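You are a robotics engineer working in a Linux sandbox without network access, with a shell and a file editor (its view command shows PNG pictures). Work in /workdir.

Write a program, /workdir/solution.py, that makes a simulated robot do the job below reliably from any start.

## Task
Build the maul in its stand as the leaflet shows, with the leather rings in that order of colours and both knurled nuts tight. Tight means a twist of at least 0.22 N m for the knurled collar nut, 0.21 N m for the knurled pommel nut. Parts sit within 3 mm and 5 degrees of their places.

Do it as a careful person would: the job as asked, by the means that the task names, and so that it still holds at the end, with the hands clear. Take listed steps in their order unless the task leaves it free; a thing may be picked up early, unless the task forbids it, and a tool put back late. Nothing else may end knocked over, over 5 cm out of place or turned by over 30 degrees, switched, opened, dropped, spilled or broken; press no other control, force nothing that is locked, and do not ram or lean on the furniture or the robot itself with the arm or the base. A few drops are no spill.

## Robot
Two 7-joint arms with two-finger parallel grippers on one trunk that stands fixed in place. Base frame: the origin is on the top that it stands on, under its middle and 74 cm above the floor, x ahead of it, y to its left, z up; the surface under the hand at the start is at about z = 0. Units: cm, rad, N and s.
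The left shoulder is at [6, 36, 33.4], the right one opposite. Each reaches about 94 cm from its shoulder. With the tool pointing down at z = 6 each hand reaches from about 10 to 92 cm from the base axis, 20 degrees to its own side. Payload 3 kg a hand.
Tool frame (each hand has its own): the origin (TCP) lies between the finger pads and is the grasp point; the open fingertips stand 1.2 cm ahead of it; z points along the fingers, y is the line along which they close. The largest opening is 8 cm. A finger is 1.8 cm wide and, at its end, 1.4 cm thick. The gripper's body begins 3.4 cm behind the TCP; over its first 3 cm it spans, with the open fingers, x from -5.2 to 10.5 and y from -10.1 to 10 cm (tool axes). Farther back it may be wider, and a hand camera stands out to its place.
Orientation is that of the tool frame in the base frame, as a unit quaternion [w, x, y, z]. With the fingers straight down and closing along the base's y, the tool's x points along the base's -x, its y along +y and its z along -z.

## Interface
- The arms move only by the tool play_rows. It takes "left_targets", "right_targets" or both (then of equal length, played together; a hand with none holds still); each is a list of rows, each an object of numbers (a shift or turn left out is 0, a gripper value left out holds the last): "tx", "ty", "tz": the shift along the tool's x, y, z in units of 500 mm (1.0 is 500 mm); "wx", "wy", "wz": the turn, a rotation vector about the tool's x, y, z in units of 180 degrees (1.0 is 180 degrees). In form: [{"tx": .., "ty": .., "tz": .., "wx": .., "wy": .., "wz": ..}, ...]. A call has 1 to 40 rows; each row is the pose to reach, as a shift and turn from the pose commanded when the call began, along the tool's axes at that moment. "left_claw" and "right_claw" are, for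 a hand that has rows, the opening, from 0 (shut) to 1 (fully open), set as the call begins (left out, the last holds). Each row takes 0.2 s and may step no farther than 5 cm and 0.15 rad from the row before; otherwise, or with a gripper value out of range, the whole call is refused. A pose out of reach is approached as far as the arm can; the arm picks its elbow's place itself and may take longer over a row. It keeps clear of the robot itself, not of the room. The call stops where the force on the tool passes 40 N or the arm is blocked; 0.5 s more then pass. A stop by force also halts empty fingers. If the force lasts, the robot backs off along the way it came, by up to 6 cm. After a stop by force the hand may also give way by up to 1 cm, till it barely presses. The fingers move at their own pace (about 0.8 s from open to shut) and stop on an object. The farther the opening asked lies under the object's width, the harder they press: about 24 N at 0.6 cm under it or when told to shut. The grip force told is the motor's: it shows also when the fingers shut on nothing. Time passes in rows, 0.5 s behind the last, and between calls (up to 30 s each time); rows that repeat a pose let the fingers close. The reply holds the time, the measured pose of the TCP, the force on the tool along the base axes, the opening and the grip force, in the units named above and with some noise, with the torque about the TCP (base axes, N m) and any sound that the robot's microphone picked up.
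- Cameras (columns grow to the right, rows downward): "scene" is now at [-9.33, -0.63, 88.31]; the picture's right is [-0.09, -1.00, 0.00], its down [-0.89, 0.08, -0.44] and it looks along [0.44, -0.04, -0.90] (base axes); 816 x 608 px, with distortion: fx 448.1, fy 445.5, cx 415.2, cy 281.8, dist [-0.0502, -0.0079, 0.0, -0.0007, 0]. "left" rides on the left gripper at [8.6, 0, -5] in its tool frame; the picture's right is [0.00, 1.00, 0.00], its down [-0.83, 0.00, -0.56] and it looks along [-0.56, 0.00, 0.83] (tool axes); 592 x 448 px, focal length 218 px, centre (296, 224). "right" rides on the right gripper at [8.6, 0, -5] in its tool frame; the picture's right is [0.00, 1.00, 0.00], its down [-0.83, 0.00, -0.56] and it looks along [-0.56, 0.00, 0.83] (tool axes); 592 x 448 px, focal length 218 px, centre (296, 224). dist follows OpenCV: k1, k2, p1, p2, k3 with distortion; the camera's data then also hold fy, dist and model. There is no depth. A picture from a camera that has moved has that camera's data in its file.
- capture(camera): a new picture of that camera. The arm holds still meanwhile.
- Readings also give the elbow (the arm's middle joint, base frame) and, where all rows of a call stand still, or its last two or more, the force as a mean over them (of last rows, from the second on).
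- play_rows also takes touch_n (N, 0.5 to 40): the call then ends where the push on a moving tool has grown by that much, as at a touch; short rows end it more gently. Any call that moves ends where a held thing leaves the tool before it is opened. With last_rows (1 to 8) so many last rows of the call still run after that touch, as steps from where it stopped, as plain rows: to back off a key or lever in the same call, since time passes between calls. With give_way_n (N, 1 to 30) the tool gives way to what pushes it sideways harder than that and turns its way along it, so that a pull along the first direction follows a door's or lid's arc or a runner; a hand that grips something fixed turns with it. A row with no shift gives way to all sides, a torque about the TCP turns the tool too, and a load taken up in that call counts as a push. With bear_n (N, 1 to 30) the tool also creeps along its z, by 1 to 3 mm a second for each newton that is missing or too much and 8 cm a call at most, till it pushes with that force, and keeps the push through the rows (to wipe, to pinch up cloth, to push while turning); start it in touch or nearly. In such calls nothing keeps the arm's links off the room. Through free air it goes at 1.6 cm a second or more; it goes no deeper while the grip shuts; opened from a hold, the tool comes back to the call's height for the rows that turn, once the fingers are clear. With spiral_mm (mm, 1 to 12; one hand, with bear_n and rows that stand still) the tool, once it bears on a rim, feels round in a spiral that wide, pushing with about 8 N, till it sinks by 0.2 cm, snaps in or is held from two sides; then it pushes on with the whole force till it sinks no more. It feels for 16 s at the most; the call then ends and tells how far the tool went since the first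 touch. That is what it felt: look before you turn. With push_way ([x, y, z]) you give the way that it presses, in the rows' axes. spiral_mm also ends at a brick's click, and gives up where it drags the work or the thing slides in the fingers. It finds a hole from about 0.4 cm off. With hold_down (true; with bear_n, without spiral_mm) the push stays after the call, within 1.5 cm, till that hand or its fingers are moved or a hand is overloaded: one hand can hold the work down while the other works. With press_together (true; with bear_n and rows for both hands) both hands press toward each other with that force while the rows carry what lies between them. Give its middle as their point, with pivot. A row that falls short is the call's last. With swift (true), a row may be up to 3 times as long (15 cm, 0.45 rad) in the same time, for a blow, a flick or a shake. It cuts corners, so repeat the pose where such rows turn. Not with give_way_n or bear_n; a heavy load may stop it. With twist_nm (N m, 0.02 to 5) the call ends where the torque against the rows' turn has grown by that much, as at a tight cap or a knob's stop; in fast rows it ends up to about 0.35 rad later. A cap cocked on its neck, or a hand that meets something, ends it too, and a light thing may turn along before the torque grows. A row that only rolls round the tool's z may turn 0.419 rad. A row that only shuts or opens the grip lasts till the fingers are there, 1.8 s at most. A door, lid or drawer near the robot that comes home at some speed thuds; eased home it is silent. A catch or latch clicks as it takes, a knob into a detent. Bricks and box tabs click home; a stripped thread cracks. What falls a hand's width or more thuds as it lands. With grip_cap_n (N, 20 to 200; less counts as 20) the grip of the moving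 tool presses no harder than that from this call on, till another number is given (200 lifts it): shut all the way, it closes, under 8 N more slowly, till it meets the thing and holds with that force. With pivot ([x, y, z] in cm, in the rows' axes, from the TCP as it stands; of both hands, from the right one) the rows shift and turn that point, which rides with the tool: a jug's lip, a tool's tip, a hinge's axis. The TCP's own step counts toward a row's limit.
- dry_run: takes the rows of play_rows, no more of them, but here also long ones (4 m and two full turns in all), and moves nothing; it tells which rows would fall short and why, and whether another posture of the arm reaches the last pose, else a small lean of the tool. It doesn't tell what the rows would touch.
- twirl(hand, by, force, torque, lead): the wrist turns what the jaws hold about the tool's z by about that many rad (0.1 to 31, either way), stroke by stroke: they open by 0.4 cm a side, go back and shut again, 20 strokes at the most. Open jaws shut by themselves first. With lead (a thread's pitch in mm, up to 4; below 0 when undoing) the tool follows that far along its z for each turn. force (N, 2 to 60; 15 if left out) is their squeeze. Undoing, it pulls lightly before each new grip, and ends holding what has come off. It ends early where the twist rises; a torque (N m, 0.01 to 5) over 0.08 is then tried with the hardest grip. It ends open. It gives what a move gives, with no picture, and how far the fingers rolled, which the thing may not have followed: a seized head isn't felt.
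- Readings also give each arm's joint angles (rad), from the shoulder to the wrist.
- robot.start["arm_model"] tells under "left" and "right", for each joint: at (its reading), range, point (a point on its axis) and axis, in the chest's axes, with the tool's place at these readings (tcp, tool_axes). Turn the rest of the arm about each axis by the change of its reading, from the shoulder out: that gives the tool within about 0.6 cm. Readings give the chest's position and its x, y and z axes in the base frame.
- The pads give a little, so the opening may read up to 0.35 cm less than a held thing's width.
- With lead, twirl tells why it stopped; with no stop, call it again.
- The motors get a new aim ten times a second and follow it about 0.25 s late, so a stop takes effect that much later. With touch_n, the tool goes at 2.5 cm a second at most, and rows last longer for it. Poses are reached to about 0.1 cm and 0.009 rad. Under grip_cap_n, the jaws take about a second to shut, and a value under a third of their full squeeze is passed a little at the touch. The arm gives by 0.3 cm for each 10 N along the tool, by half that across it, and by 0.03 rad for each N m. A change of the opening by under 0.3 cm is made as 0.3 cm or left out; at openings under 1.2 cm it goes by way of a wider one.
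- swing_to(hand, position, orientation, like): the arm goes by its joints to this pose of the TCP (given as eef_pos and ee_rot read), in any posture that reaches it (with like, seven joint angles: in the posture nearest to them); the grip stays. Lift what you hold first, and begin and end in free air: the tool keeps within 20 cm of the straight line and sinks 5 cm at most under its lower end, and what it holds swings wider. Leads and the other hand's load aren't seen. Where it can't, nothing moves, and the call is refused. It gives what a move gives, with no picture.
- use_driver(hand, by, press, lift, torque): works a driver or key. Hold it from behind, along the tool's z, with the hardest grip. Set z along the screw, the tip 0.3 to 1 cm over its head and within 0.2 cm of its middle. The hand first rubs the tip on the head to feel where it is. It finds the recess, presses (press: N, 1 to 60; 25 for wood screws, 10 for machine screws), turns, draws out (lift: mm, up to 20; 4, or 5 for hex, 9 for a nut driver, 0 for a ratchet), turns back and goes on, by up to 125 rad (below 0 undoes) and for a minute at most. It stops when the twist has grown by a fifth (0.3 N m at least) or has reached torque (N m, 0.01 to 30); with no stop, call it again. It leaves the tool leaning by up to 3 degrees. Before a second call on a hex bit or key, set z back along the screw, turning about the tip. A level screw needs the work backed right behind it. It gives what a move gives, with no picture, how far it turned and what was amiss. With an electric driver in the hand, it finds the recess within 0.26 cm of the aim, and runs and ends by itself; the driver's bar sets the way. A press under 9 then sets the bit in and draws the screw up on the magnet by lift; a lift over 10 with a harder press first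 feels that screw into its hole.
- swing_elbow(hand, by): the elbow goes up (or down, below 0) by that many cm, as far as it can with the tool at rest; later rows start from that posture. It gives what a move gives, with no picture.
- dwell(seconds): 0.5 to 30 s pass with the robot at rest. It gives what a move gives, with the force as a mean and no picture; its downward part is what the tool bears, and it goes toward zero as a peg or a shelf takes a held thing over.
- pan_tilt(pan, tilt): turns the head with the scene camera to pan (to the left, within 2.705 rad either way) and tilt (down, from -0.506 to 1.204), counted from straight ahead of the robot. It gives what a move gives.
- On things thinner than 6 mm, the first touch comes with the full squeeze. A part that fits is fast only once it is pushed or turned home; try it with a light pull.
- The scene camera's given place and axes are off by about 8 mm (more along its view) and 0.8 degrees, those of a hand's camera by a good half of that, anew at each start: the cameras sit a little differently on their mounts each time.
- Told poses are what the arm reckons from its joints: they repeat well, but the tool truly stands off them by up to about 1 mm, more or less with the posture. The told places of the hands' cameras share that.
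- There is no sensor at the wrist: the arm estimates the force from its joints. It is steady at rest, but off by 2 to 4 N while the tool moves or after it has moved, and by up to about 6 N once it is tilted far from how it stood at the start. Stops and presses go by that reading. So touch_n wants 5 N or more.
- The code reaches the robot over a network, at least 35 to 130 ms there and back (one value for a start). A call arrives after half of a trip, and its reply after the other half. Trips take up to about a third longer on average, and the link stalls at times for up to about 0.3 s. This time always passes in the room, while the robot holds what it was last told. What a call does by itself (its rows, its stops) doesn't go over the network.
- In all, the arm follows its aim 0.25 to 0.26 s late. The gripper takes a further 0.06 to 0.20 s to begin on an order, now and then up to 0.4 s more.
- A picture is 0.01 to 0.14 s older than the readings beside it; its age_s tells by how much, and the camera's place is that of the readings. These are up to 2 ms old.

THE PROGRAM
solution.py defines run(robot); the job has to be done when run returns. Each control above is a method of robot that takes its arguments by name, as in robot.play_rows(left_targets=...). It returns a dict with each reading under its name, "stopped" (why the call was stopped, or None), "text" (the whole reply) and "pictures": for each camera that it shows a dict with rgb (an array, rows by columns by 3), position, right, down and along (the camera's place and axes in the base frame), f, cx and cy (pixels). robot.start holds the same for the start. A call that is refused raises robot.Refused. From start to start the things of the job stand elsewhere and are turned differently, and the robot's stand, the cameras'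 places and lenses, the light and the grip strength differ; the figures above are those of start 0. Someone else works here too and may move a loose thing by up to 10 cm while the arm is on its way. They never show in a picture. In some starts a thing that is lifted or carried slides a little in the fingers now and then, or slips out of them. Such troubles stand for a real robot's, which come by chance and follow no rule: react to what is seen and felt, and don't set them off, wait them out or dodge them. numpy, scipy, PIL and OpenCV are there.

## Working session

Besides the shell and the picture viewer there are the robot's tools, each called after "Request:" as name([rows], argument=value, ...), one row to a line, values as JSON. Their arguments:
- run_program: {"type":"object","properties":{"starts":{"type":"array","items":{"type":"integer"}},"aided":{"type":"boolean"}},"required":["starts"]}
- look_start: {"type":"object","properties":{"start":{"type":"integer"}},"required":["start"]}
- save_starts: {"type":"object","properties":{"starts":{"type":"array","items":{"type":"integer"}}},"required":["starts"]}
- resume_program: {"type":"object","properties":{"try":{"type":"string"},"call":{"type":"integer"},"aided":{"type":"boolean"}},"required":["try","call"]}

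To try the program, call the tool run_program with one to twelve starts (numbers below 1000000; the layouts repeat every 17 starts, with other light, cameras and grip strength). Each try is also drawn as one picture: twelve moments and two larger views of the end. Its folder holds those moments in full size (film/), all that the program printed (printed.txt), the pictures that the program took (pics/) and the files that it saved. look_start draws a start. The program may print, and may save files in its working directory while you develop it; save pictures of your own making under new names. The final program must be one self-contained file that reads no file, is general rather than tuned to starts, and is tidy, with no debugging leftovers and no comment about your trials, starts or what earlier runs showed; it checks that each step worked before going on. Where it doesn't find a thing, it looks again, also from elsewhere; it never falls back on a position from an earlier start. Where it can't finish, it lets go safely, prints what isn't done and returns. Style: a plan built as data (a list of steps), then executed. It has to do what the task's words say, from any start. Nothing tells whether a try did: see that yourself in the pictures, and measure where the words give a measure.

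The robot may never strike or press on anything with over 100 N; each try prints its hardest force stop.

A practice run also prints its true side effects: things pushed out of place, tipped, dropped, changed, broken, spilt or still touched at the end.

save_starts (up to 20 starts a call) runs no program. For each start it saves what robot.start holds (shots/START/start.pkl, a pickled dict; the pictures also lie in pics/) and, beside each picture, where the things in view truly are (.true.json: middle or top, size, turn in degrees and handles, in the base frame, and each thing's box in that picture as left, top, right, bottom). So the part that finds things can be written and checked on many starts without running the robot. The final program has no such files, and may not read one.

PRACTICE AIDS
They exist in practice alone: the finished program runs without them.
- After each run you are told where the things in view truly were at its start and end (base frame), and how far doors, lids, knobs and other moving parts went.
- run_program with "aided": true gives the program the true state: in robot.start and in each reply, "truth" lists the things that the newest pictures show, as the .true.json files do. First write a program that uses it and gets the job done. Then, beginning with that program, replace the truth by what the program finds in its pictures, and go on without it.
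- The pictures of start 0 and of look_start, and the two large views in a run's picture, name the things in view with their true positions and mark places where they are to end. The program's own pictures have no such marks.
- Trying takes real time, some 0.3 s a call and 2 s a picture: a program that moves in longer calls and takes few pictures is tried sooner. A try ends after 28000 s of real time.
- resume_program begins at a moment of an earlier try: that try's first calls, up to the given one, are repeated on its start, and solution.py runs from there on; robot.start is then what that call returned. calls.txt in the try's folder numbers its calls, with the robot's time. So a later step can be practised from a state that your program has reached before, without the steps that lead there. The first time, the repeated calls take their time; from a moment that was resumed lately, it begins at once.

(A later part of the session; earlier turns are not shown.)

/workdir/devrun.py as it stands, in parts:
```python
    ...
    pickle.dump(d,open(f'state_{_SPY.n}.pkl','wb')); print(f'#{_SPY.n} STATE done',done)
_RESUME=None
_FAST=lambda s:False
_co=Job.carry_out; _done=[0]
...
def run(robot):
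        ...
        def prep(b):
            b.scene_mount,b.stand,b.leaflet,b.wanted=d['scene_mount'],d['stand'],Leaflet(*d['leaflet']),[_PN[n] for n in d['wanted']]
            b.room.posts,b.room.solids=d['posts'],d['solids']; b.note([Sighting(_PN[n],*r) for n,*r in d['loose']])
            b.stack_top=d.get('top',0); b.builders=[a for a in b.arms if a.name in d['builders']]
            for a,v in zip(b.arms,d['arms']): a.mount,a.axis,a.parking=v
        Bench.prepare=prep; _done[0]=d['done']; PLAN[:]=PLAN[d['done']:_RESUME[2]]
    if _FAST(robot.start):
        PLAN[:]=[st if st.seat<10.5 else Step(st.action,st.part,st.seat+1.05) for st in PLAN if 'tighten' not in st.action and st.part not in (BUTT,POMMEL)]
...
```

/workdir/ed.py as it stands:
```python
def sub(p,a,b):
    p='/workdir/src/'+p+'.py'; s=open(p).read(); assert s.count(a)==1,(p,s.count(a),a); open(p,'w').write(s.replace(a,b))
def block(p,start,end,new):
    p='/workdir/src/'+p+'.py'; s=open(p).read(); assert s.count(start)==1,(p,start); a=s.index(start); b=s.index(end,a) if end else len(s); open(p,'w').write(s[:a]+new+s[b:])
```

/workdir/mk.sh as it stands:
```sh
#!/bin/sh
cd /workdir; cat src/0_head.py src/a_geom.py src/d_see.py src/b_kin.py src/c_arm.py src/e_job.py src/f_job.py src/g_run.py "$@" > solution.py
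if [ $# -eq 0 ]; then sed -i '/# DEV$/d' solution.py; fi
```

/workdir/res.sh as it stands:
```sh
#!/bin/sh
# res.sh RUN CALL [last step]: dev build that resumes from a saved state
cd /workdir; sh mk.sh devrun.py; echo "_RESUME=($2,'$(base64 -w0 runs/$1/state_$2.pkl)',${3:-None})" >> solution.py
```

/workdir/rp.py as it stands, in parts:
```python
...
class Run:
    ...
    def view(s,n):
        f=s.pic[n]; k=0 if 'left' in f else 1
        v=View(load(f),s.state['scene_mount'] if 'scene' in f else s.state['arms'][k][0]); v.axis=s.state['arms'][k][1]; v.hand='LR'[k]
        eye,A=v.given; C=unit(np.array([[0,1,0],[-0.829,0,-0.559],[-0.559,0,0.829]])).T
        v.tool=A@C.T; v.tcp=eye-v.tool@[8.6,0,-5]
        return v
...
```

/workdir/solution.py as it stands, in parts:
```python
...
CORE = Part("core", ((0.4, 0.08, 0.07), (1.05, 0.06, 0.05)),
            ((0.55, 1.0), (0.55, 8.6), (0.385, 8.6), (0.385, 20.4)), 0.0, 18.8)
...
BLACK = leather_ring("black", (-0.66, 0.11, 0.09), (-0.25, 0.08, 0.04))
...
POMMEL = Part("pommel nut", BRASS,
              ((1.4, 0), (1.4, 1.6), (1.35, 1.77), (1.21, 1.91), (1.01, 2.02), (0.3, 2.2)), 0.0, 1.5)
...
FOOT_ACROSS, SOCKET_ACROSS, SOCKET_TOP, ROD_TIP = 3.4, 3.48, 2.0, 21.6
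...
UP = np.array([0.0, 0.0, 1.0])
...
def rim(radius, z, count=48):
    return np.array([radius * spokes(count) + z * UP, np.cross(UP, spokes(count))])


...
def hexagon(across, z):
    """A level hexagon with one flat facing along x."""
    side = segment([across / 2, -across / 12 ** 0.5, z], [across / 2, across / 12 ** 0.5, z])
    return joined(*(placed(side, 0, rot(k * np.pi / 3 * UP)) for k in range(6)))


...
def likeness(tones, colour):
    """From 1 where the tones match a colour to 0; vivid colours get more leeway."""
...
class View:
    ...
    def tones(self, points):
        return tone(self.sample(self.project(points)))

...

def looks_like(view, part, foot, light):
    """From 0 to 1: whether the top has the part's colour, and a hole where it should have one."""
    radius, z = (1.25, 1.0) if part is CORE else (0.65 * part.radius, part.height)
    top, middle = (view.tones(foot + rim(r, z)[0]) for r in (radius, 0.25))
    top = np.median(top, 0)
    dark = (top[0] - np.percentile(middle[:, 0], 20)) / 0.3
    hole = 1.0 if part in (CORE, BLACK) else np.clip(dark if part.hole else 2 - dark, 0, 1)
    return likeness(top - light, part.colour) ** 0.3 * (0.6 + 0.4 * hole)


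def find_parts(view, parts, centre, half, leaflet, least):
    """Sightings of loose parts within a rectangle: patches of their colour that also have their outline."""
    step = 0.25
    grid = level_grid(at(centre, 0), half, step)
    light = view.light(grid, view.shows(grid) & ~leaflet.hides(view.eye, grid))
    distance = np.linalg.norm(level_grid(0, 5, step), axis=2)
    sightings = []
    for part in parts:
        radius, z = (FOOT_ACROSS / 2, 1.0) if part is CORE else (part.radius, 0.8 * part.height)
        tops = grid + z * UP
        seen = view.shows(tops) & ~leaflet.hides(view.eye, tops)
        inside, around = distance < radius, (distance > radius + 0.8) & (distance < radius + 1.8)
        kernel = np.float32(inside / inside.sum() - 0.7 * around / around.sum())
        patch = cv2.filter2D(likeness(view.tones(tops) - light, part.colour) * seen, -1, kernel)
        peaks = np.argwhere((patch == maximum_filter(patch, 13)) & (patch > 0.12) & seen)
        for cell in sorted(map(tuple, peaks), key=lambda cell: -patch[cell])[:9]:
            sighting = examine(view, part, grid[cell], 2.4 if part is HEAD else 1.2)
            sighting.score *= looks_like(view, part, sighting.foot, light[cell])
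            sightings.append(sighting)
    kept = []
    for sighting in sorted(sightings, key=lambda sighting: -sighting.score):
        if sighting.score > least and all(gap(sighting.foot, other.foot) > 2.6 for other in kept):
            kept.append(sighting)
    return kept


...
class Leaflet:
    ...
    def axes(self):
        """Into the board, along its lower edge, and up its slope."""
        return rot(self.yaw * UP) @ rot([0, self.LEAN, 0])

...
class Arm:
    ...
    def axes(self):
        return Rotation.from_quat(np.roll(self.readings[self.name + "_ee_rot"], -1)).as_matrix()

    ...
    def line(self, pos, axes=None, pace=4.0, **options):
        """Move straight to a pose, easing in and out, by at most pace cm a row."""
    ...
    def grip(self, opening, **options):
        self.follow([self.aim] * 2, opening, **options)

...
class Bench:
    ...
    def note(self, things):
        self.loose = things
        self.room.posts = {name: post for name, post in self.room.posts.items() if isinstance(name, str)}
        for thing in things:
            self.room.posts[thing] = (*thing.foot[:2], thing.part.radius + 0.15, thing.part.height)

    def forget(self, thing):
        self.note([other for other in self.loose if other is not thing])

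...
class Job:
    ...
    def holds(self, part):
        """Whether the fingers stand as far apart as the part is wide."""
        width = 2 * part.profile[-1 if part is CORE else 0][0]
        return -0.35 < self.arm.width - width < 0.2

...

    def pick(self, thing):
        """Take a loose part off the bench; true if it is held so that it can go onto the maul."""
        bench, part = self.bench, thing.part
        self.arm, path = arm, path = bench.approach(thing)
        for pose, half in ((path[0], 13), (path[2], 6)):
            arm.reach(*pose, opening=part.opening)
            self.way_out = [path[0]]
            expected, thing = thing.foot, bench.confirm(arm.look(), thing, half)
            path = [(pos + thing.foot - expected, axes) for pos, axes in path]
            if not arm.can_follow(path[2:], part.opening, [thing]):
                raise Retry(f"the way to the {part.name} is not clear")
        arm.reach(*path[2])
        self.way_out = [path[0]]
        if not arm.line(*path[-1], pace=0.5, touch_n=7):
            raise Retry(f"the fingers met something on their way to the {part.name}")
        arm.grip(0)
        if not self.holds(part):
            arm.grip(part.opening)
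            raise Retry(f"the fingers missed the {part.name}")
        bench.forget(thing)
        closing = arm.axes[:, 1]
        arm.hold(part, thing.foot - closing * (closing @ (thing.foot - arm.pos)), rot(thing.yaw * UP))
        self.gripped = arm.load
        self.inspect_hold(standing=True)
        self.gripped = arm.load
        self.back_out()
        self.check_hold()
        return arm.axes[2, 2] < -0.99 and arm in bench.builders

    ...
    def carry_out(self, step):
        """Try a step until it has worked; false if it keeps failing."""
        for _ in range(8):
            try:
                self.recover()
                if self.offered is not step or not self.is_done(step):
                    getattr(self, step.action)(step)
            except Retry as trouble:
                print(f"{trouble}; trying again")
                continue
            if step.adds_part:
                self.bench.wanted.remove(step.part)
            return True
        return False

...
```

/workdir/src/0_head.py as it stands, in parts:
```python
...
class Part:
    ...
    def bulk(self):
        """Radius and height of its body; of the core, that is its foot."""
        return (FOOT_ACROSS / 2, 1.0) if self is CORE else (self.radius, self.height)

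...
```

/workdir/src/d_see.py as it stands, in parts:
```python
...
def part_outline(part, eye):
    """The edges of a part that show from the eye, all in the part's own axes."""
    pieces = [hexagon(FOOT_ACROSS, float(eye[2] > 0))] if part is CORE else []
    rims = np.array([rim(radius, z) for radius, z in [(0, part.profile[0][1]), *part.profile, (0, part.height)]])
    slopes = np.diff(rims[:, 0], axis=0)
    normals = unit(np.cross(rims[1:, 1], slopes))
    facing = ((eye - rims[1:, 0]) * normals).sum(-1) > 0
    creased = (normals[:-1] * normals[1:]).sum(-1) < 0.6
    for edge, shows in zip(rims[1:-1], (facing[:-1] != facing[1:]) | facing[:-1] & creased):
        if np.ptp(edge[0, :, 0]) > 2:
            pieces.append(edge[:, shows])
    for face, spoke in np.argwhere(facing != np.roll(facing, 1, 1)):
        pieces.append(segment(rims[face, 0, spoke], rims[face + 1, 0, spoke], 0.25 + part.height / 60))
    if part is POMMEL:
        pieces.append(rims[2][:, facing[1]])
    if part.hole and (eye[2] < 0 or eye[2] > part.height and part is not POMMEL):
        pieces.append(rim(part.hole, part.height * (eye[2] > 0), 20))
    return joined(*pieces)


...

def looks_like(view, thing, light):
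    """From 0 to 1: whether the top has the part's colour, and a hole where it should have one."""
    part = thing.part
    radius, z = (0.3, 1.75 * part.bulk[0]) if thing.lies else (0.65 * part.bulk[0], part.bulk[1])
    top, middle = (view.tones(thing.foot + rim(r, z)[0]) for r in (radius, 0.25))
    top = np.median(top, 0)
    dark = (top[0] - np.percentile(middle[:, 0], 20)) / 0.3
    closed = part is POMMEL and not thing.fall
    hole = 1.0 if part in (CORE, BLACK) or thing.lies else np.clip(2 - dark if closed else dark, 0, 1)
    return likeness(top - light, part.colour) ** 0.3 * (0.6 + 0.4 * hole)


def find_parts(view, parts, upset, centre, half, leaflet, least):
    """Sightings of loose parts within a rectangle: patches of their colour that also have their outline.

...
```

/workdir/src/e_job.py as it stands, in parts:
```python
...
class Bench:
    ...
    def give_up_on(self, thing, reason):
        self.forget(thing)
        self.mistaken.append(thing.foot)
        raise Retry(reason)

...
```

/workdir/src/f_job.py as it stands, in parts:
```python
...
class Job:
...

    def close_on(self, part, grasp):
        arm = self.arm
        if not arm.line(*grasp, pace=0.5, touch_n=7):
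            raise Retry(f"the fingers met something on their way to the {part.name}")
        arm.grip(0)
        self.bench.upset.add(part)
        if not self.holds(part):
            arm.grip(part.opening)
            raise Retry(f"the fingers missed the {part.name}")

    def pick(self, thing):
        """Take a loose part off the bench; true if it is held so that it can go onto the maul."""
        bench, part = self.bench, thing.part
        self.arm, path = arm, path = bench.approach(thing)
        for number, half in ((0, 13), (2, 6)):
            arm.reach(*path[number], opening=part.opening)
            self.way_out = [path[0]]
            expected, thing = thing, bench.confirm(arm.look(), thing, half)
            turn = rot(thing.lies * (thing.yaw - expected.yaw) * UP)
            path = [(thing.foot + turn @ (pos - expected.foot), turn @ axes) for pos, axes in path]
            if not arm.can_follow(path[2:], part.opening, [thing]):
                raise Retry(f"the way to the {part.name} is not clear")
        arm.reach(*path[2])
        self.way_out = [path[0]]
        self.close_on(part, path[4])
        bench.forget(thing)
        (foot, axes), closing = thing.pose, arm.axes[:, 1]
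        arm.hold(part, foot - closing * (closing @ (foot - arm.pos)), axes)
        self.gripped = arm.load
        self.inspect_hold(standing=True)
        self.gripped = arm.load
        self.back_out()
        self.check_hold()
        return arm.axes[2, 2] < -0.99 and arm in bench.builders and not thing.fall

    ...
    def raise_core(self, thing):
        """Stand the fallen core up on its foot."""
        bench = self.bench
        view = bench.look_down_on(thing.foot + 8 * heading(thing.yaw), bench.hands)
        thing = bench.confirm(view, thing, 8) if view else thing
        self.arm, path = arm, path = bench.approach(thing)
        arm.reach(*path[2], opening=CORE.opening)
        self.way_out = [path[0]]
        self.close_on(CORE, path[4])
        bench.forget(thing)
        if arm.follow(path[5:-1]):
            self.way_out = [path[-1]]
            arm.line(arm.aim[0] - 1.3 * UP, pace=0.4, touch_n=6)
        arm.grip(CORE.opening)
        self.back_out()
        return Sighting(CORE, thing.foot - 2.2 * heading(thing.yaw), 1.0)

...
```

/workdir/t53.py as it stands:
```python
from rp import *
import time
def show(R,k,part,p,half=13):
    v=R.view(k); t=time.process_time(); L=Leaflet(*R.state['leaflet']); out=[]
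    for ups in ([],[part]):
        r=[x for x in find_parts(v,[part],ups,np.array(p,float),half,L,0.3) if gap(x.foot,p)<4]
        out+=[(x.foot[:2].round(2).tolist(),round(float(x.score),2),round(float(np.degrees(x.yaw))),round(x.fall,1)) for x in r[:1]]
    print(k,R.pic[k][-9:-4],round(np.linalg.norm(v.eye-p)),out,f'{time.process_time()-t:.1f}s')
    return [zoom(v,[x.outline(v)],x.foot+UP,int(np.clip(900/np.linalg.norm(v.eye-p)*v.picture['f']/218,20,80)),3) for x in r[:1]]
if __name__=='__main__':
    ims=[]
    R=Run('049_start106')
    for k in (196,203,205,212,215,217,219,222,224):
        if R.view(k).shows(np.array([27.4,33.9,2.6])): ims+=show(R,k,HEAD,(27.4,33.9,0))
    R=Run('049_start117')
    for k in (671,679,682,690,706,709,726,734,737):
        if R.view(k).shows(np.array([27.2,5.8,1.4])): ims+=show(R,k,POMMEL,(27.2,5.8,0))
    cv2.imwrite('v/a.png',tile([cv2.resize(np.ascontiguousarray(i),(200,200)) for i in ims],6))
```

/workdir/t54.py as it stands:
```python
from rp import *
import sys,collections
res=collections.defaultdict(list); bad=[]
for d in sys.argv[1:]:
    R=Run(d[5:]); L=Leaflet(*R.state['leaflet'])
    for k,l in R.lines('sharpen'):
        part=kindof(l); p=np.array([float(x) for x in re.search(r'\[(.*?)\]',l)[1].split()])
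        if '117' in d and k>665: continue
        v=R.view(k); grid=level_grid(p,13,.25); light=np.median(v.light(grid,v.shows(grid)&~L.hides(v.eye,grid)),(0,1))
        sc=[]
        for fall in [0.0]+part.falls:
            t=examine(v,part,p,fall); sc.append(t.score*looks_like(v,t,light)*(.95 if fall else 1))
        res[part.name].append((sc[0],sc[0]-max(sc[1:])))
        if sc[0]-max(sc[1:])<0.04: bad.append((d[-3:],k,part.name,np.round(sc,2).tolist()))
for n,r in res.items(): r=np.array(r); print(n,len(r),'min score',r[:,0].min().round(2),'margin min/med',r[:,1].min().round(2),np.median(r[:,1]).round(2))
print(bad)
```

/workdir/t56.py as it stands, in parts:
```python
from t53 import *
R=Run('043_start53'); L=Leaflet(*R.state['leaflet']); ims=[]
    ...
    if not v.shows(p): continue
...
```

View /workdir/v/a.png

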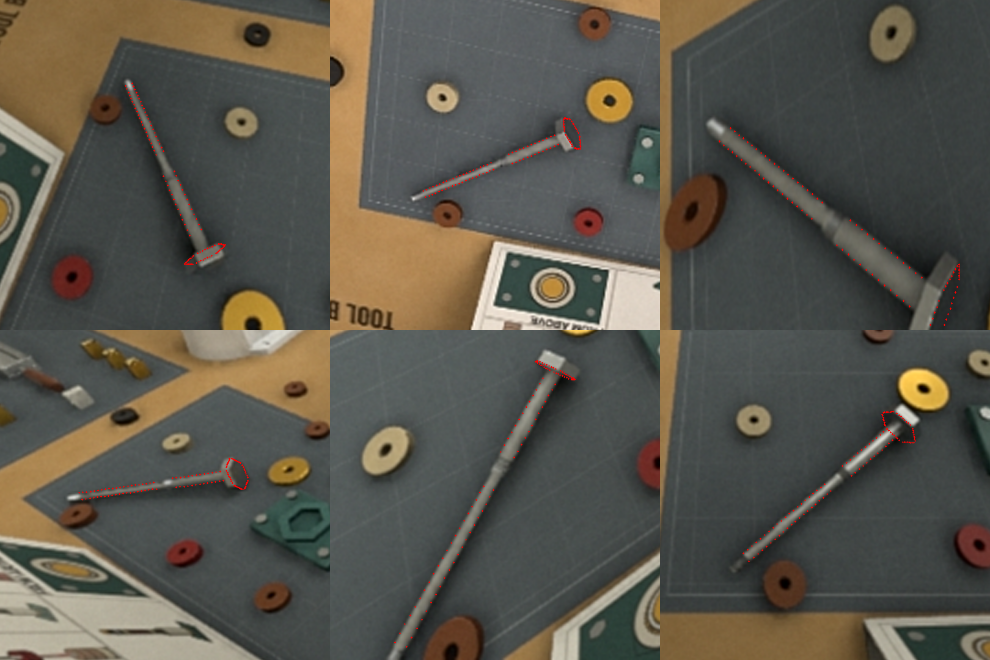

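```bash
cd /workdir && python - <<'EOF'
from ed import *
sub('d_see',"pieces = [hexagon(FOOT_ACROSS, float(eye[2] > 0))] if part is CORE else []\n",'''pieces = []
    if part is CORE:
        for edge, end_shows in ((hexagon(FOOT_ACROSS, 0.0), eye[2] < 0), (hexagon(FOOT_ACROSS, 1.0), eye[2] > 1)):
            pieces.append(edge[:, end_shows | (((eye - edge[0]) * np.cross(edge[1], UP)).sum(1) > 0)])
''')
block('d_see','def looks_like','def find_parts','''def looks_like(view, thing, light):
    """From 0 to 1: whether the top has the part's colour, and a hole where it should have one."""
    part, (origin, axes) = thing.part, thing.pose
    if thing.lies:
        back = origin + 2 * part.hole * UP + np.linspace(0.3, 0.7, 20)[:, None] * part.height * axes[:, 2]
        return likeness(np.median(view.tones(back), 0) - light, part.colour) ** 0.3
    top, middle = (view.tones(thing.foot + rim(r, part.bulk[1])[0]) for r in (0.7 * part.bulk[0], 0.25))
    top = np.median(top, 0)
    dark = (top[0] - np.percentile(middle[:, 0], 20)) / 0.3
    hole = 1.0 if part in (CORE, BLACK) else np.clip(2 - dark if part is POMMEL and not thing.fall else dark, 0, 1)
    return likeness(top - light, part.colour) ** 0.3 * (0.6 + 0.4 * hole)


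''')
sub('d_see',"(0.7 * part.bulk[0], 0.25)","(0.67 * part.bulk[0], 0.25)")
block('f_job','    def close_on','    def pick','''    def close_on(self, thing, grasp):
        arm, part = self.arm, thing.part
        self.bench.upset.add(part)
        if not arm.line(*grasp, pace=0.5, touch_n=7):
            self.bench.give_up_on(thing, f"the fingers met something on their way to the {part.name}")
        arm.grip(0)
        if not self.holds(part):
            arm.grip(part.opening)
            self.bench.give_up_on(thing, f"the fingers missed the {part.name}")
        self.bench.forget(thing)

''')
sub('f_job',"        self.close_on(part, path[4])\n        bench.forget(thing)\n","        self.close_on(thing, path[4])\n")
sub('f_job',"        self.close_on(CORE, path[4])\n        bench.forget(thing)\n","        self.close_on(thing, path[4])\n")
sub('f_job',"        for _ in range(8):\n            try:","        for _ in range(12):\n            try:")
s=open('devrun.py').read()
s=s.replace("            for a,v in zip(b.arms,d['arms']): a.mount,a.axis,a.parking=v\n","            for a,v in zip(b.arms,d['arms']): a.mount,a.axis,a.parking=v\n            b.upset=set(_UPSET); b.note([t for t in b.loose if t.part not in _UPSET])\n").replace("_RESUME=None\n","_RESUME=None; _UPSET=[]\n")
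open('devrun.py','w').write(s)
EOF
python t56.py | cut -c1-150;  python t53.py | cut -c1-120 | sed -n '1,2p;7,9p'; export OMP_NUM_THREADS=1 OPENBLAS_NUM_THREADS=1; (python t54.py runs/049_start10* > v/s1.txt 2>&1 & python t54.py runs/049_start11* > v/s2.txt 2>&1; wait); grep -h "core\|pommel\|^\[" v/s1.txt v/s2.txt | cut -c1-300;  sh res.sh 049_start106 171 5; echo "_UPSET=[HEAD]" >> solution.py
```

```text
95 _left 40 [([29.83, -3.64], 0.69, 307.8, 1.6), ([45.38, -7.19], 0.5, 90.4, 1.6), ([45.2, 5.3], 0.44, 271.8, 1.6)] 5.6s
100 scene 100 [([29.73, -3.63], 0.78, 308.0, 1.6), ([45.01, -9.14], 0.59, 88.7, 1.6), ([44.7, 9.78], 0.57, 273.4, 1.6)] 5.5s
116 _left 39 [([29.84, -3.59], 0.58, 307.8, 1.6)] 3.5s
123 _left 67 [([29.78, -3.74], 0.72, 306.8, 1.6), ([45.47, 8.47], 0.51, 270.2, 1.6), ([46.8, -6.18], 0.48, 281.6, 1.6)] 4.9s
125 _left 38 [([29.72, -3.64], 0.74, 307.8, 1.6), ([41.25, -15.43], 0.42, 137.5, 1.6)] 6.2s
127 _left 37 [([29.89, -3.61], 0.71, 307.6, 1.6), ([45.61, -2.8], 0.48, 91.5, 1.6), ([50.4, -8.91], 0.45, 91.8, 1.6)] 6.1s
132 _left 53 [([29.71, -3.72], 0.74, 307.9, 1.6), ([46.62, -0.74], 0.56, 285.4, 1.6), ([46.7, -13.4], 0.48, 95.7, 1.6)] 5.2s
134 _left 39 [([29.83, -3.62], 0.75, 307.6, 1.6), ([44.78, -2.69], 0.56, 1.4, 1.6), ([44.82, -8.12], 0.46, 359.1, 1.6)] 4.3s
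140 scene 100 [([29.78, -3.6], 0.78, 307.8, 1.6), ([44.71, 9.8], 0.57, 273.3, 1.6), ([45.19, -8.54], 0.55, 89.6, 1.6)] 5.4s
156 _left 39 [([29.87, -3.62], 0.57, 307.8, 1.6)] 3.6s
163 _left 67 [([29.77, -3.78], 0.71, 306.8, 1.6), ([46.04, -10.54], 0.55, 92.9, 1.6), ([42.59, -14.88], 0.51, 147.7, 1.6)] 5.4s
165 _left 46 [([29.77, -3.73], 0.7, 307.4, 1.6), ([45.46, 9.94], 0.48, 10.0, 0.0), ([45.67, -2.76], 0.46, 3.2, 1.6)] 5.3s
169 _left 51 [([29.71, -3.81], 0.75, 307.9, 1.6), ([45.76, 9.04], 0.5, 269.0, 1.6), ([31.42, -5.88], 0.5, 308.6, 1.6)] 5.5s
174 scene 100 [([29.77, -3.61], 0.78, 307.9, 1.6), ([44.67, 9.76], 0.58, 273.6, 1.6), ([45.21, -8.57], 0.55, 89.8, 1.6)] 6.1s
196 scene 103 [([27.26, 33.81], 0.82, 56, 1.6)] 0.5s
203 right 41 [([27.31, 33.83], 0.77, 55, 1.6)] 0.2s
671 scene 96 [([27.15, 5.7], 0.61, 0, 0.0), ([27.08, 5.71], 0.68, 0, 1.6)] 0.4s
679 right 22 [([27.36, 5.85], 0.52, 0, 0.0), ([27.15, 5.8], 0.64, 360, 1.6)] 0.3s
682 right 15 [([27.48, 5.66], 0.46, 0, 0.0), ([27.18, 5.79], 0.66, 359, 1.6)] 0.4s
pommel nut 14 min score 0.69 margin min/med 0.15 0.22
core 12 min score 0.7 margin min/med 0.47 0.55
brass washer 12 min score 0.73 margin min/med 0.37 0.48
nylon head 13 min score 0.75 margin min/med 0.26 0.43
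collar nut 11 min score 0.77 margin min/med 0.23 0.25
black leather ring 22 min score 0.62 margin min/med 0.2 0.37
cream leather ring 20 min score 0.69 margin min/med 0.24 0.37
brown leather ring 44 min score 0.62 margin min/med 0.24 0.37
red leather ring 12 min score 0.68 margin min/med 0.29 0.38
butt plate 8 min score 0.65 margin min/med 0.29 0.33
[]
core 24 min score 0.65 margin min/med 0.32 0.58
brass washer 14 min score 0.69 margin min/med 0.31 0.45
nylon head 18 min score 0.69 margin min/med 0.24 0.36
collar nut 12 min score 0.72 margin min/med 0.18 0.24
black leather ring 30 min score 0.63 margin min/med 0.26 0.38
cream leather ring 27 min score 0.68 margin min/med 0.25 0.41
brown leather ring 62 min score 0.63 margin min/med 0.23 0.36
red leather ring 17 min score 0.66 margin min/med 0.3 0.55
butt plate 16 min score 0.61 margin min/med 0.27 0.35
pommel nut 12 min score 0.6 margin min/med 0.13 0.2
[]
```

Request:
resume_program(try="049_start106", call=196, aided=true)

```text
start 106: the program ran to its end; ended at 396 s after 52 calls; force stops 0; side effects: none; picture: runs/051_start106/film.png
truly, at the start (base frame, cm): maul core middle [37.3, 19.5, 10.2], turned -43.0 degrees; wide brass washer middle [27.7, -14.3, 0.4], turned -155.0 degrees; nylon head middle [24.0, 28.9, 3.0], turned -92.0 degrees; black leather ring middle [42.9, 0.9, 0.5], turned 95.0 degrees; cream leather ring middle [17.6, -16.7, 0.5], turned -14.0 degrees; brown leather ring middle [36.1, -10.3, 0.5], turned -82.0 degrees; brown leather ring middle [37.0, -3.5, 0.5], turned 8.0 degrees; red leather ring middle [24.6, 0.2, 0.5], turned -109.0 degrees; brown leather ring middle [34.6, -20.5, 0.5], turned 169.0 degrees; brown leather ring middle [36.3, -33.2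, 0.5], turned -179.0 degrees; cream leather ring middle [45.0, -9.0, 0.5], turned 25.0 degrees; black leather ring middle [40.3, -27.8, 0.5], turned 176.0 degrees; butt plate middle [45.5, 29.2, 0.4], turned 20.0 degrees; knurled collar nut middle [23.3, 13.5, 0.8], turned -74.0 degrees; knurled pommel nut middle [39.4, 30.4, 1.1], turned -118.0 degrees; maul leaflet middle [59.0, -5.0, 13.3], turned -89.0 degrees
truly, at the end (base frame, cm): maul core middle [36.0, 4.5, 11.4], turned -30.0 degrees; nylon head middle [35.9, 4.5, 6.0], turned -29.0 degrees; black leather ring middle [43.0, 16.6, 0.5], turned 94.0 degrees; cream leather ring middle [17.6, -16.7, 0.5], turned -14.0 degrees; brown leather ring middle [36.1, -10.3, 0.5], turned -82.0 degrees; brown leather ring middle [43.1, -19.5, 0.5], turned 121.0 degrees; red leather ring middle [24.6, 0.2, 0.5], turned -109.0 degrees; brown leather ring middle [34.6, -20.5, 0.5], turned 169.0 degrees; brown leather ring middle [36.3, -33.2, 0.5], turned -179.0 degrees; cream leather ring middle [45.0, -9.0, 0.5], turned 25.0 degrees; black leather ring middle [40.3, -27.8, 0.5], turned 176.0 degrees; butt plate middle [45.5, 29.2, 0.4], turned 20.0 degrees; knurled collar nut middle [23.3, 13.5, 0.8], turned -74.0 degrees; knurled pommel nut middle [39.4, 30.4, 1.1], turned -118.0 degrees
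#222 The maul is built.
cpu 7 calls 223
```

```bash
cd /workdir; cut -c1-190 runs/051_start106/log.txt | head -30; sh res.sh 049_start117 648; echo "_UPSET=[POMMEL]" >> solution.py
```

```text
#173 ODD [('nylon head', [27.4, 33.9, 2.6], 90)]
#173 find_parts [('nylon', [27.3, 33.8], 0.83, 0.98, 1.6), ('nylon', [50.6, 11.5], 0.59, 1.66, 1.6), ('nylon', [52.3, -1.7], 0.58, 1.6, 1.6)]
#178 find_parts [('nylon', [27.5, 33.9], 0.71, 0.98, 1.6)]
#178 sharpen nylon head [27.47 33.95  0.  ] 56.3 0.71 fall 1.57 TRUE [27.4, 33.9, 2.6] yaw -34.0 tilt 90 z [-0.9, 6.2]
#181 find_parts [('nylon', [27.5, 34.0], 0.82, 0.98, 1.6)]
#181 sharpen nylon head [27.47 33.95  0.  ] 56.2 0.82 fall 1.57 TRUE [27.4, 33.9, 2.6] yaw -34.0 tilt 90 z [-0.9, 6.2]
#186 find_held nylon head foot [25.83 31.44  2.46] intool [ 3.41 -0.04  3.53] lean [-39.6  -0.2] yaw 56.1 TRUE [27.4, 33.9, 2.6] yaw -34.0 tilt 90 z [-1.0, 6.2]
#188 ODD [('nylon head', [30.5, 38.6, 8.3], 90)]
#188 find_held nylon head foot [28.98 36.17  8.13] intool [ 3.39 -0.04  3.55] lean [-40.2  -0.2] yaw 55.7 TRUE [30.5, 38.6, 8.3] yaw -34.0 tilt 90 z [4.8, 11.9]
#193 find_held nylon head foot [26.98 -7.63 11.93] intool [3.55 0.01 3.63] lean [-39.9  -0.2] yaw 105.3 TRUE [27.0, -7.6, 14.9] yaw -45.0 tilt 2 z [11.8, 18.1]
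#195 353.1 play_ l [27.01, -7.38, 5.1] F [-0.5, -1.3, 0.1] w 5.19 stopped in row 9 (left hand): the force on the tool changed by as much as was asked; the commanded pose now lies on the row'
#201 find_parts [('nylon', [27.1, -7.5], 0.84, 0.0, 0.0)]
#201 sharpen nylon head [27.1  -7.54  0.  ] -0.0 0.84 fall 0.0 TRUE [27.1, -7.5, 3.0] yaw -45.0 tilt 0 z [0.0, 6.0]
#204 find_parts [('nylon', [27.1, -7.5], 0.83, 0.0, 0.0)]
#204 sharpen nylon head [27.1  -7.55  0.  ] -0.0 0.83 fall 0.0 TRUE [27.1, -7.5, 3.0] yaw -45.0 tilt 0 z [0.0, 6.0]
#209 find_held nylon head foot [27.16 -7.54 -0.  ] intool [0.06 0.05 5.21] lean [ 0.5 -0.2] yaw -0.0 TRUE [27.1, -7.5, 3.0] yaw -45.0 tilt 0 z [0.0, 6.0]
#214 find_held nylon head foot [36.04  4.5  27.01] intool [0.05 0.05 5.16] lean [ 0.5 -0.2] yaw 14.9 TRUE [36.0, 4.5, 30.0] yaw -29.0 tilt 0 z [27.0, 33.0]
#214 find_axis [ 0.03 -0.03  0.  ]
sits 0.8886921 0.992769
#219 sits_at nylon head 3.0 True TRUE [35.9, 4.5, 6.0] yaw -29.0 tilt 0 z [3.0, 9.0]
#219 STATE done 5
The maul is built.
```

Request:
resume_program(try="049_start117", call=671, aided=true)

```text
start 117: the program ran to its end; ended at 1300 s after 156 calls; force stops 0; side effects: none; picture: runs/052_start117/film.png
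truly, at the start (base frame, cm): maul core middle [51.3, 42.7, 10.2], turned 137.0 degrees; wide brass washer middle [33.6, 29.6, 0.4], turned 159.0 degrees; nylon head middle [41.0, 39.5, 3.0], turned -56.0 degrees; black leather ring middle [48.2, -28.4, 0.5], turned -9.0 degrees; cream leather ring middle [28.1, 13.2, 0.5], turned 6.0 degrees; brown leather ring middle [39.3, -1.1, 0.5], turned -1.0 degrees; brown leather ring middle [17.8, 5.7, 0.5], turned -98.0 degrees; red leather ring middle [31.1, -9.4, 0.5], turned -123.0 degrees; brown leather ring middle [45.3, 9.1, 0.5], turned -109.0 degrees; brown leather ring middle [42.0, -8.4, 0.5], turned -74.0 degrees; cream leather ring middle [39.2, -16.2, 0.5], turned 3.0 degrees; black leather ring middle [32.9, -18.4, 0.5], turned 121.0 degrees; butt plate middle [33.4, 19.4, 0.4], turned 163.0 degrees; knurled collar nut middle [21.5, 22.0, 0.8], turned -149.0 degrees; knurled pommel nut middle [23.9, 38.6, 1.1], turned -78.0 degrees; maul leaflet middle [60.7, 10.4, 13.3], turned -89.0 degrees
truly, at the end (base frame, cm): maul core middle [36.0, 9.5, 11.4], turned 88.0 degrees; wide brass washer middle [36.0, 9.5, 2.6], turned -142.0 degrees; nylon head middle [36.0, 9.5, 6.0], turned 96.0 degrees; black leather ring middle [36.0, 9.5, 19.1], turned 5.0 degrees; cream leather ring middle [36.0, 9.5, 18.1], turned 6.0 degrees; brown leather ring middle [36.0, 9.5, 14.1], turned 29.0 degrees; brown leather ring middle [36.0, 9.5, 13.1], turned -99.0 degrees; red leather ring middle [36.0, 9.5, 15.1], turned -106.0 degrees; brown leather ring middle [36.0, 9.5, 17.1], turned -170.0 degrees; brown leather ring middle [36.0, 9.5, 16.1], turned -118.0 degrees; cream leather ring middle [36.0, 9.5, 12.1],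 turned 31.0 degrees; black leather ring middle [36.0, 9.5, 11.1], turned -178.0 degrees; butt plate middle [36.0, 9.5, 20.0], turned 133.0 degrees; knurled collar nut middle [36.0, 9.5, 9.8], turned 178.0 degrees; knurled pommel nut middle [25.6, -3.5, 1.4], turned -75.0 degrees
#693 the pommel nut is not where it was seen; trying again
#702 the pommel nut is not where it was seen; trying again
#708 the pommel nut is not where it was seen; trying again
#718 the pommel nut is not where it was seen; trying again
#725 the pommel nut is not where it was seen; trying again
#741 the pommel nut is not where it was seen; trying again
#749 the pommel nut is not where it was seen; trying again
#766 the pommel nut is not where it was seen; trying again
#773 the pommel nut is not where it was seen; trying again
#782 the pommel nut is not where it was seen; trying again
#788 the pommel nut is not where it was seen; trying again
#797 the pommel nut is not where it was seen; trying again
#803 Not done: thread (pommel nut), tighten from above (pommel nut)
cpu 12 calls 804
```

```bash
cd /workdir && ls runs | tail -20 && wc -l src/*.py && head -c 9000 runs/052_start117/log.txt
```

```text
046_start81
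046_start82
046_start84
047_start84
048_start84
049_start102
049_start103
049_start105
049_start106
049_start107
049_start109
049_start111
049_start112
049_start113
049_start116
049_start117
049_start118
050_start112
051_start106
052_start117
  122 src/0_head.py
   59 src/a_geom.py
  156 src/b_kin.py
  238 src/c_arm.py
  455 src/d_see.py
  289 src/e_job.py
  369 src/f_job.py
    7 src/g_run.py
 1695 total
#650 ODD [('knurled pommel nut', [27.2, 5.8, 1.4], 90)]
#650 find_parts [('pomme', [27.1, 5.7], 0.69, 6.28, 1.6)]
#659 find_parts [('pomme', [27.2, 5.8], 0.65, 0.0, 1.6)]
#659 sharpen pommel nut [27.16  5.83  0.  ] 360.0 0.65 fall 1.57 TRUE [27.2, 5.8, 1.4] yaw 90.0 tilt 90 z [-0.5, 3.4]
#662 find_parts [('pomme', [27.2, 5.8], 0.66, -0.01, 1.6)]
#662 sharpen pommel nut [27.2  5.8  0. ] 359.3 0.66 fall 1.57 TRUE [27.2, 5.8, 1.4] yaw 90.0 tilt 90 z [-0.5, 3.4]
#667 find_held pommel nut foot [26.14  5.84  1.38] intool [1.13 0.03 0.01] lean [-57.3   0.1] yaw -0.8 TRUE [27.2, 5.8, 1.4] yaw 89.0 tilt 90 z [-0.5, 3.3]
#669 ODD [('knurled pommel nut', [27.2, 5.8, 9.4], 90)]
#669 find_held pommel nut foot [26.21  5.82  9.37] intool [1.13 0.04 0.03] lean [-57.3   0.1] yaw -11.9 TRUE [27.2, 5.8, 9.4] yaw 89.0 tilt 90 z [7.5, 11.3]
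#676 ODD [('knurled pommel nut', [26.1, -2.7, 13.6], 61)]
#676 find_held pommel nut foot [26.91 -2.45 13.08] intool [ 1.17 -0.05  0.08] lean [-57.3   0.1] yaw -165.5 TRUE [26.1, -2.7, 13.6] yaw -97.0 tilt 61 z [11.3, 15.8]
#678 1098.6 play_ r [26.0, -2.94, 1.91] F [2.2, 1.6, 1.8] w 2.72 stopped in row 9 (right hand): the force on the tool changed by as much as was asked; the commanded pose now lies on the row's line, as far along as the tool got
#693 ODD [('knurled pommel nut', [25.6, -3.5, 1.4], 90)]
#693 find_parts [('pomme', [25.5, -3.6], 0.72, 3.4, 1.6)]
the pommel nut is not where it was seen; trying again
#699 find_parts [('pomme', [25.5, -3.6], 0.67, 3.4, 1.6)]
#699 sharpen pommel nut [25.5  -3.58  0.  ] 195.1 0.67 fall 1.57 TRUE [25.6, -3.5, 1.4] yaw -75.0 tilt 90 z [-0.5, 3.3]
#702 find_parts [('pomme', [26.0, -3.4], 0.61, 0.27, 1.6)]
the pommel nut is not where it was seen; trying again
#708 find_parts [('pomme', [25.6, -3.5], 0.74, 3.4, 1.6)]
the pommel nut is not where it was seen; trying again
#715 find_parts [('pomme', [25.5, -3.6], 0.67, 3.4, 1.6)]
#715 sharpen pommel nut [25.52 -3.59  0.  ] 194.9 0.67 fall 1.57 TRUE [25.6, -3.5, 1.4] yaw -75.0 tilt 90 z [-0.5, 3.3]
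#718 find_parts [('pomme', [26.1, -3.4], 0.62, 0.26, 1.6)]
the pommel nut is not where it was seen; trying again
#725 find_parts [('pomme', [25.6, -3.5], 0.74, 3.41, 1.6)]
the pommel nut is not where it was seen; trying again
#738 find_parts [('pomme', [25.7, -3.6], 0.61, 3.4, 1.6)]
#738 sharpen pommel nut [25.7  -3.55  0.  ] 195.0 0.61 fall 1.57 TRUE [25.6, -3.5, 1.4] yaw -75.0 tilt 90 z [-0.5, 3.3]
#741 find_parts [('pomme', [26.3, -3.4], 0.53, 0.28, 1.6)]
the pommel nut is not where it was seen; trying again
#749 find_parts [('pomme', [25.4, -3.6], 0.66, 3.41, 1.6)]
the pommel nut is not where it was seen; trying again
#763 find_parts [('pomme', [25.5, -3.6], 0.67, 3.41, 1.6)]
#763 sharpen pommel nut [25.51 -3.58  0.  ] 195.3 0.67 fall 1.57 TRUE [25.6, -3.5, 1.4] yaw -75.0 tilt 90 z [-0.5, 3.3]
#766 find_parts [('pomme', [26.0, -3.4], 0.61, 0.27, 1.6)]
the pommel nut is not where it was seen; trying again
#773 find_parts [('pomme', [25.6, -3.5], 0.75, 3.41, 1.6)]
the pommel nut is not where it was seen; trying again
#779 find_parts [('pomme', [25.5, -3.6], 0.67, 3.41, 1.6)]
#779 sharpen pommel nut [25.51 -3.64  0.  ] 195.3 0.67 fall 1.57 TRUE [25.6, -3.5, 1.4] yaw -75.0 tilt 90 z [-0.5, 3.3]
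#782 find_parts [('pomme', [26.1, -3.5], 0.58, 0.27, 1.6)]
the pommel nut is not where it was seen; trying again
#788 find_parts [('pomme', [25.6, -3.5], 0.75, 3.4, 1.6)]
the pommel nut is not where it was seen; trying again
#794 find_parts [('pomme', [25.5, -3.5], 0.67, 3.4, 1.6)]
#794 sharpen pommel nut [25.55 -3.55  0.  ] 194.9 0.67 fall 1.57 TRUE [25.6, -3.5, 1.4] yaw -75.0 tilt 90 z [-0.5, 3.3]
#797 find_parts [('pomme', [26.1, -3.4], 0.6, 0.26, 1.6)]
the pommel nut is not where it was seen; trying again
Not done: thread (pommel nut), tighten from above (pommel nut)
```

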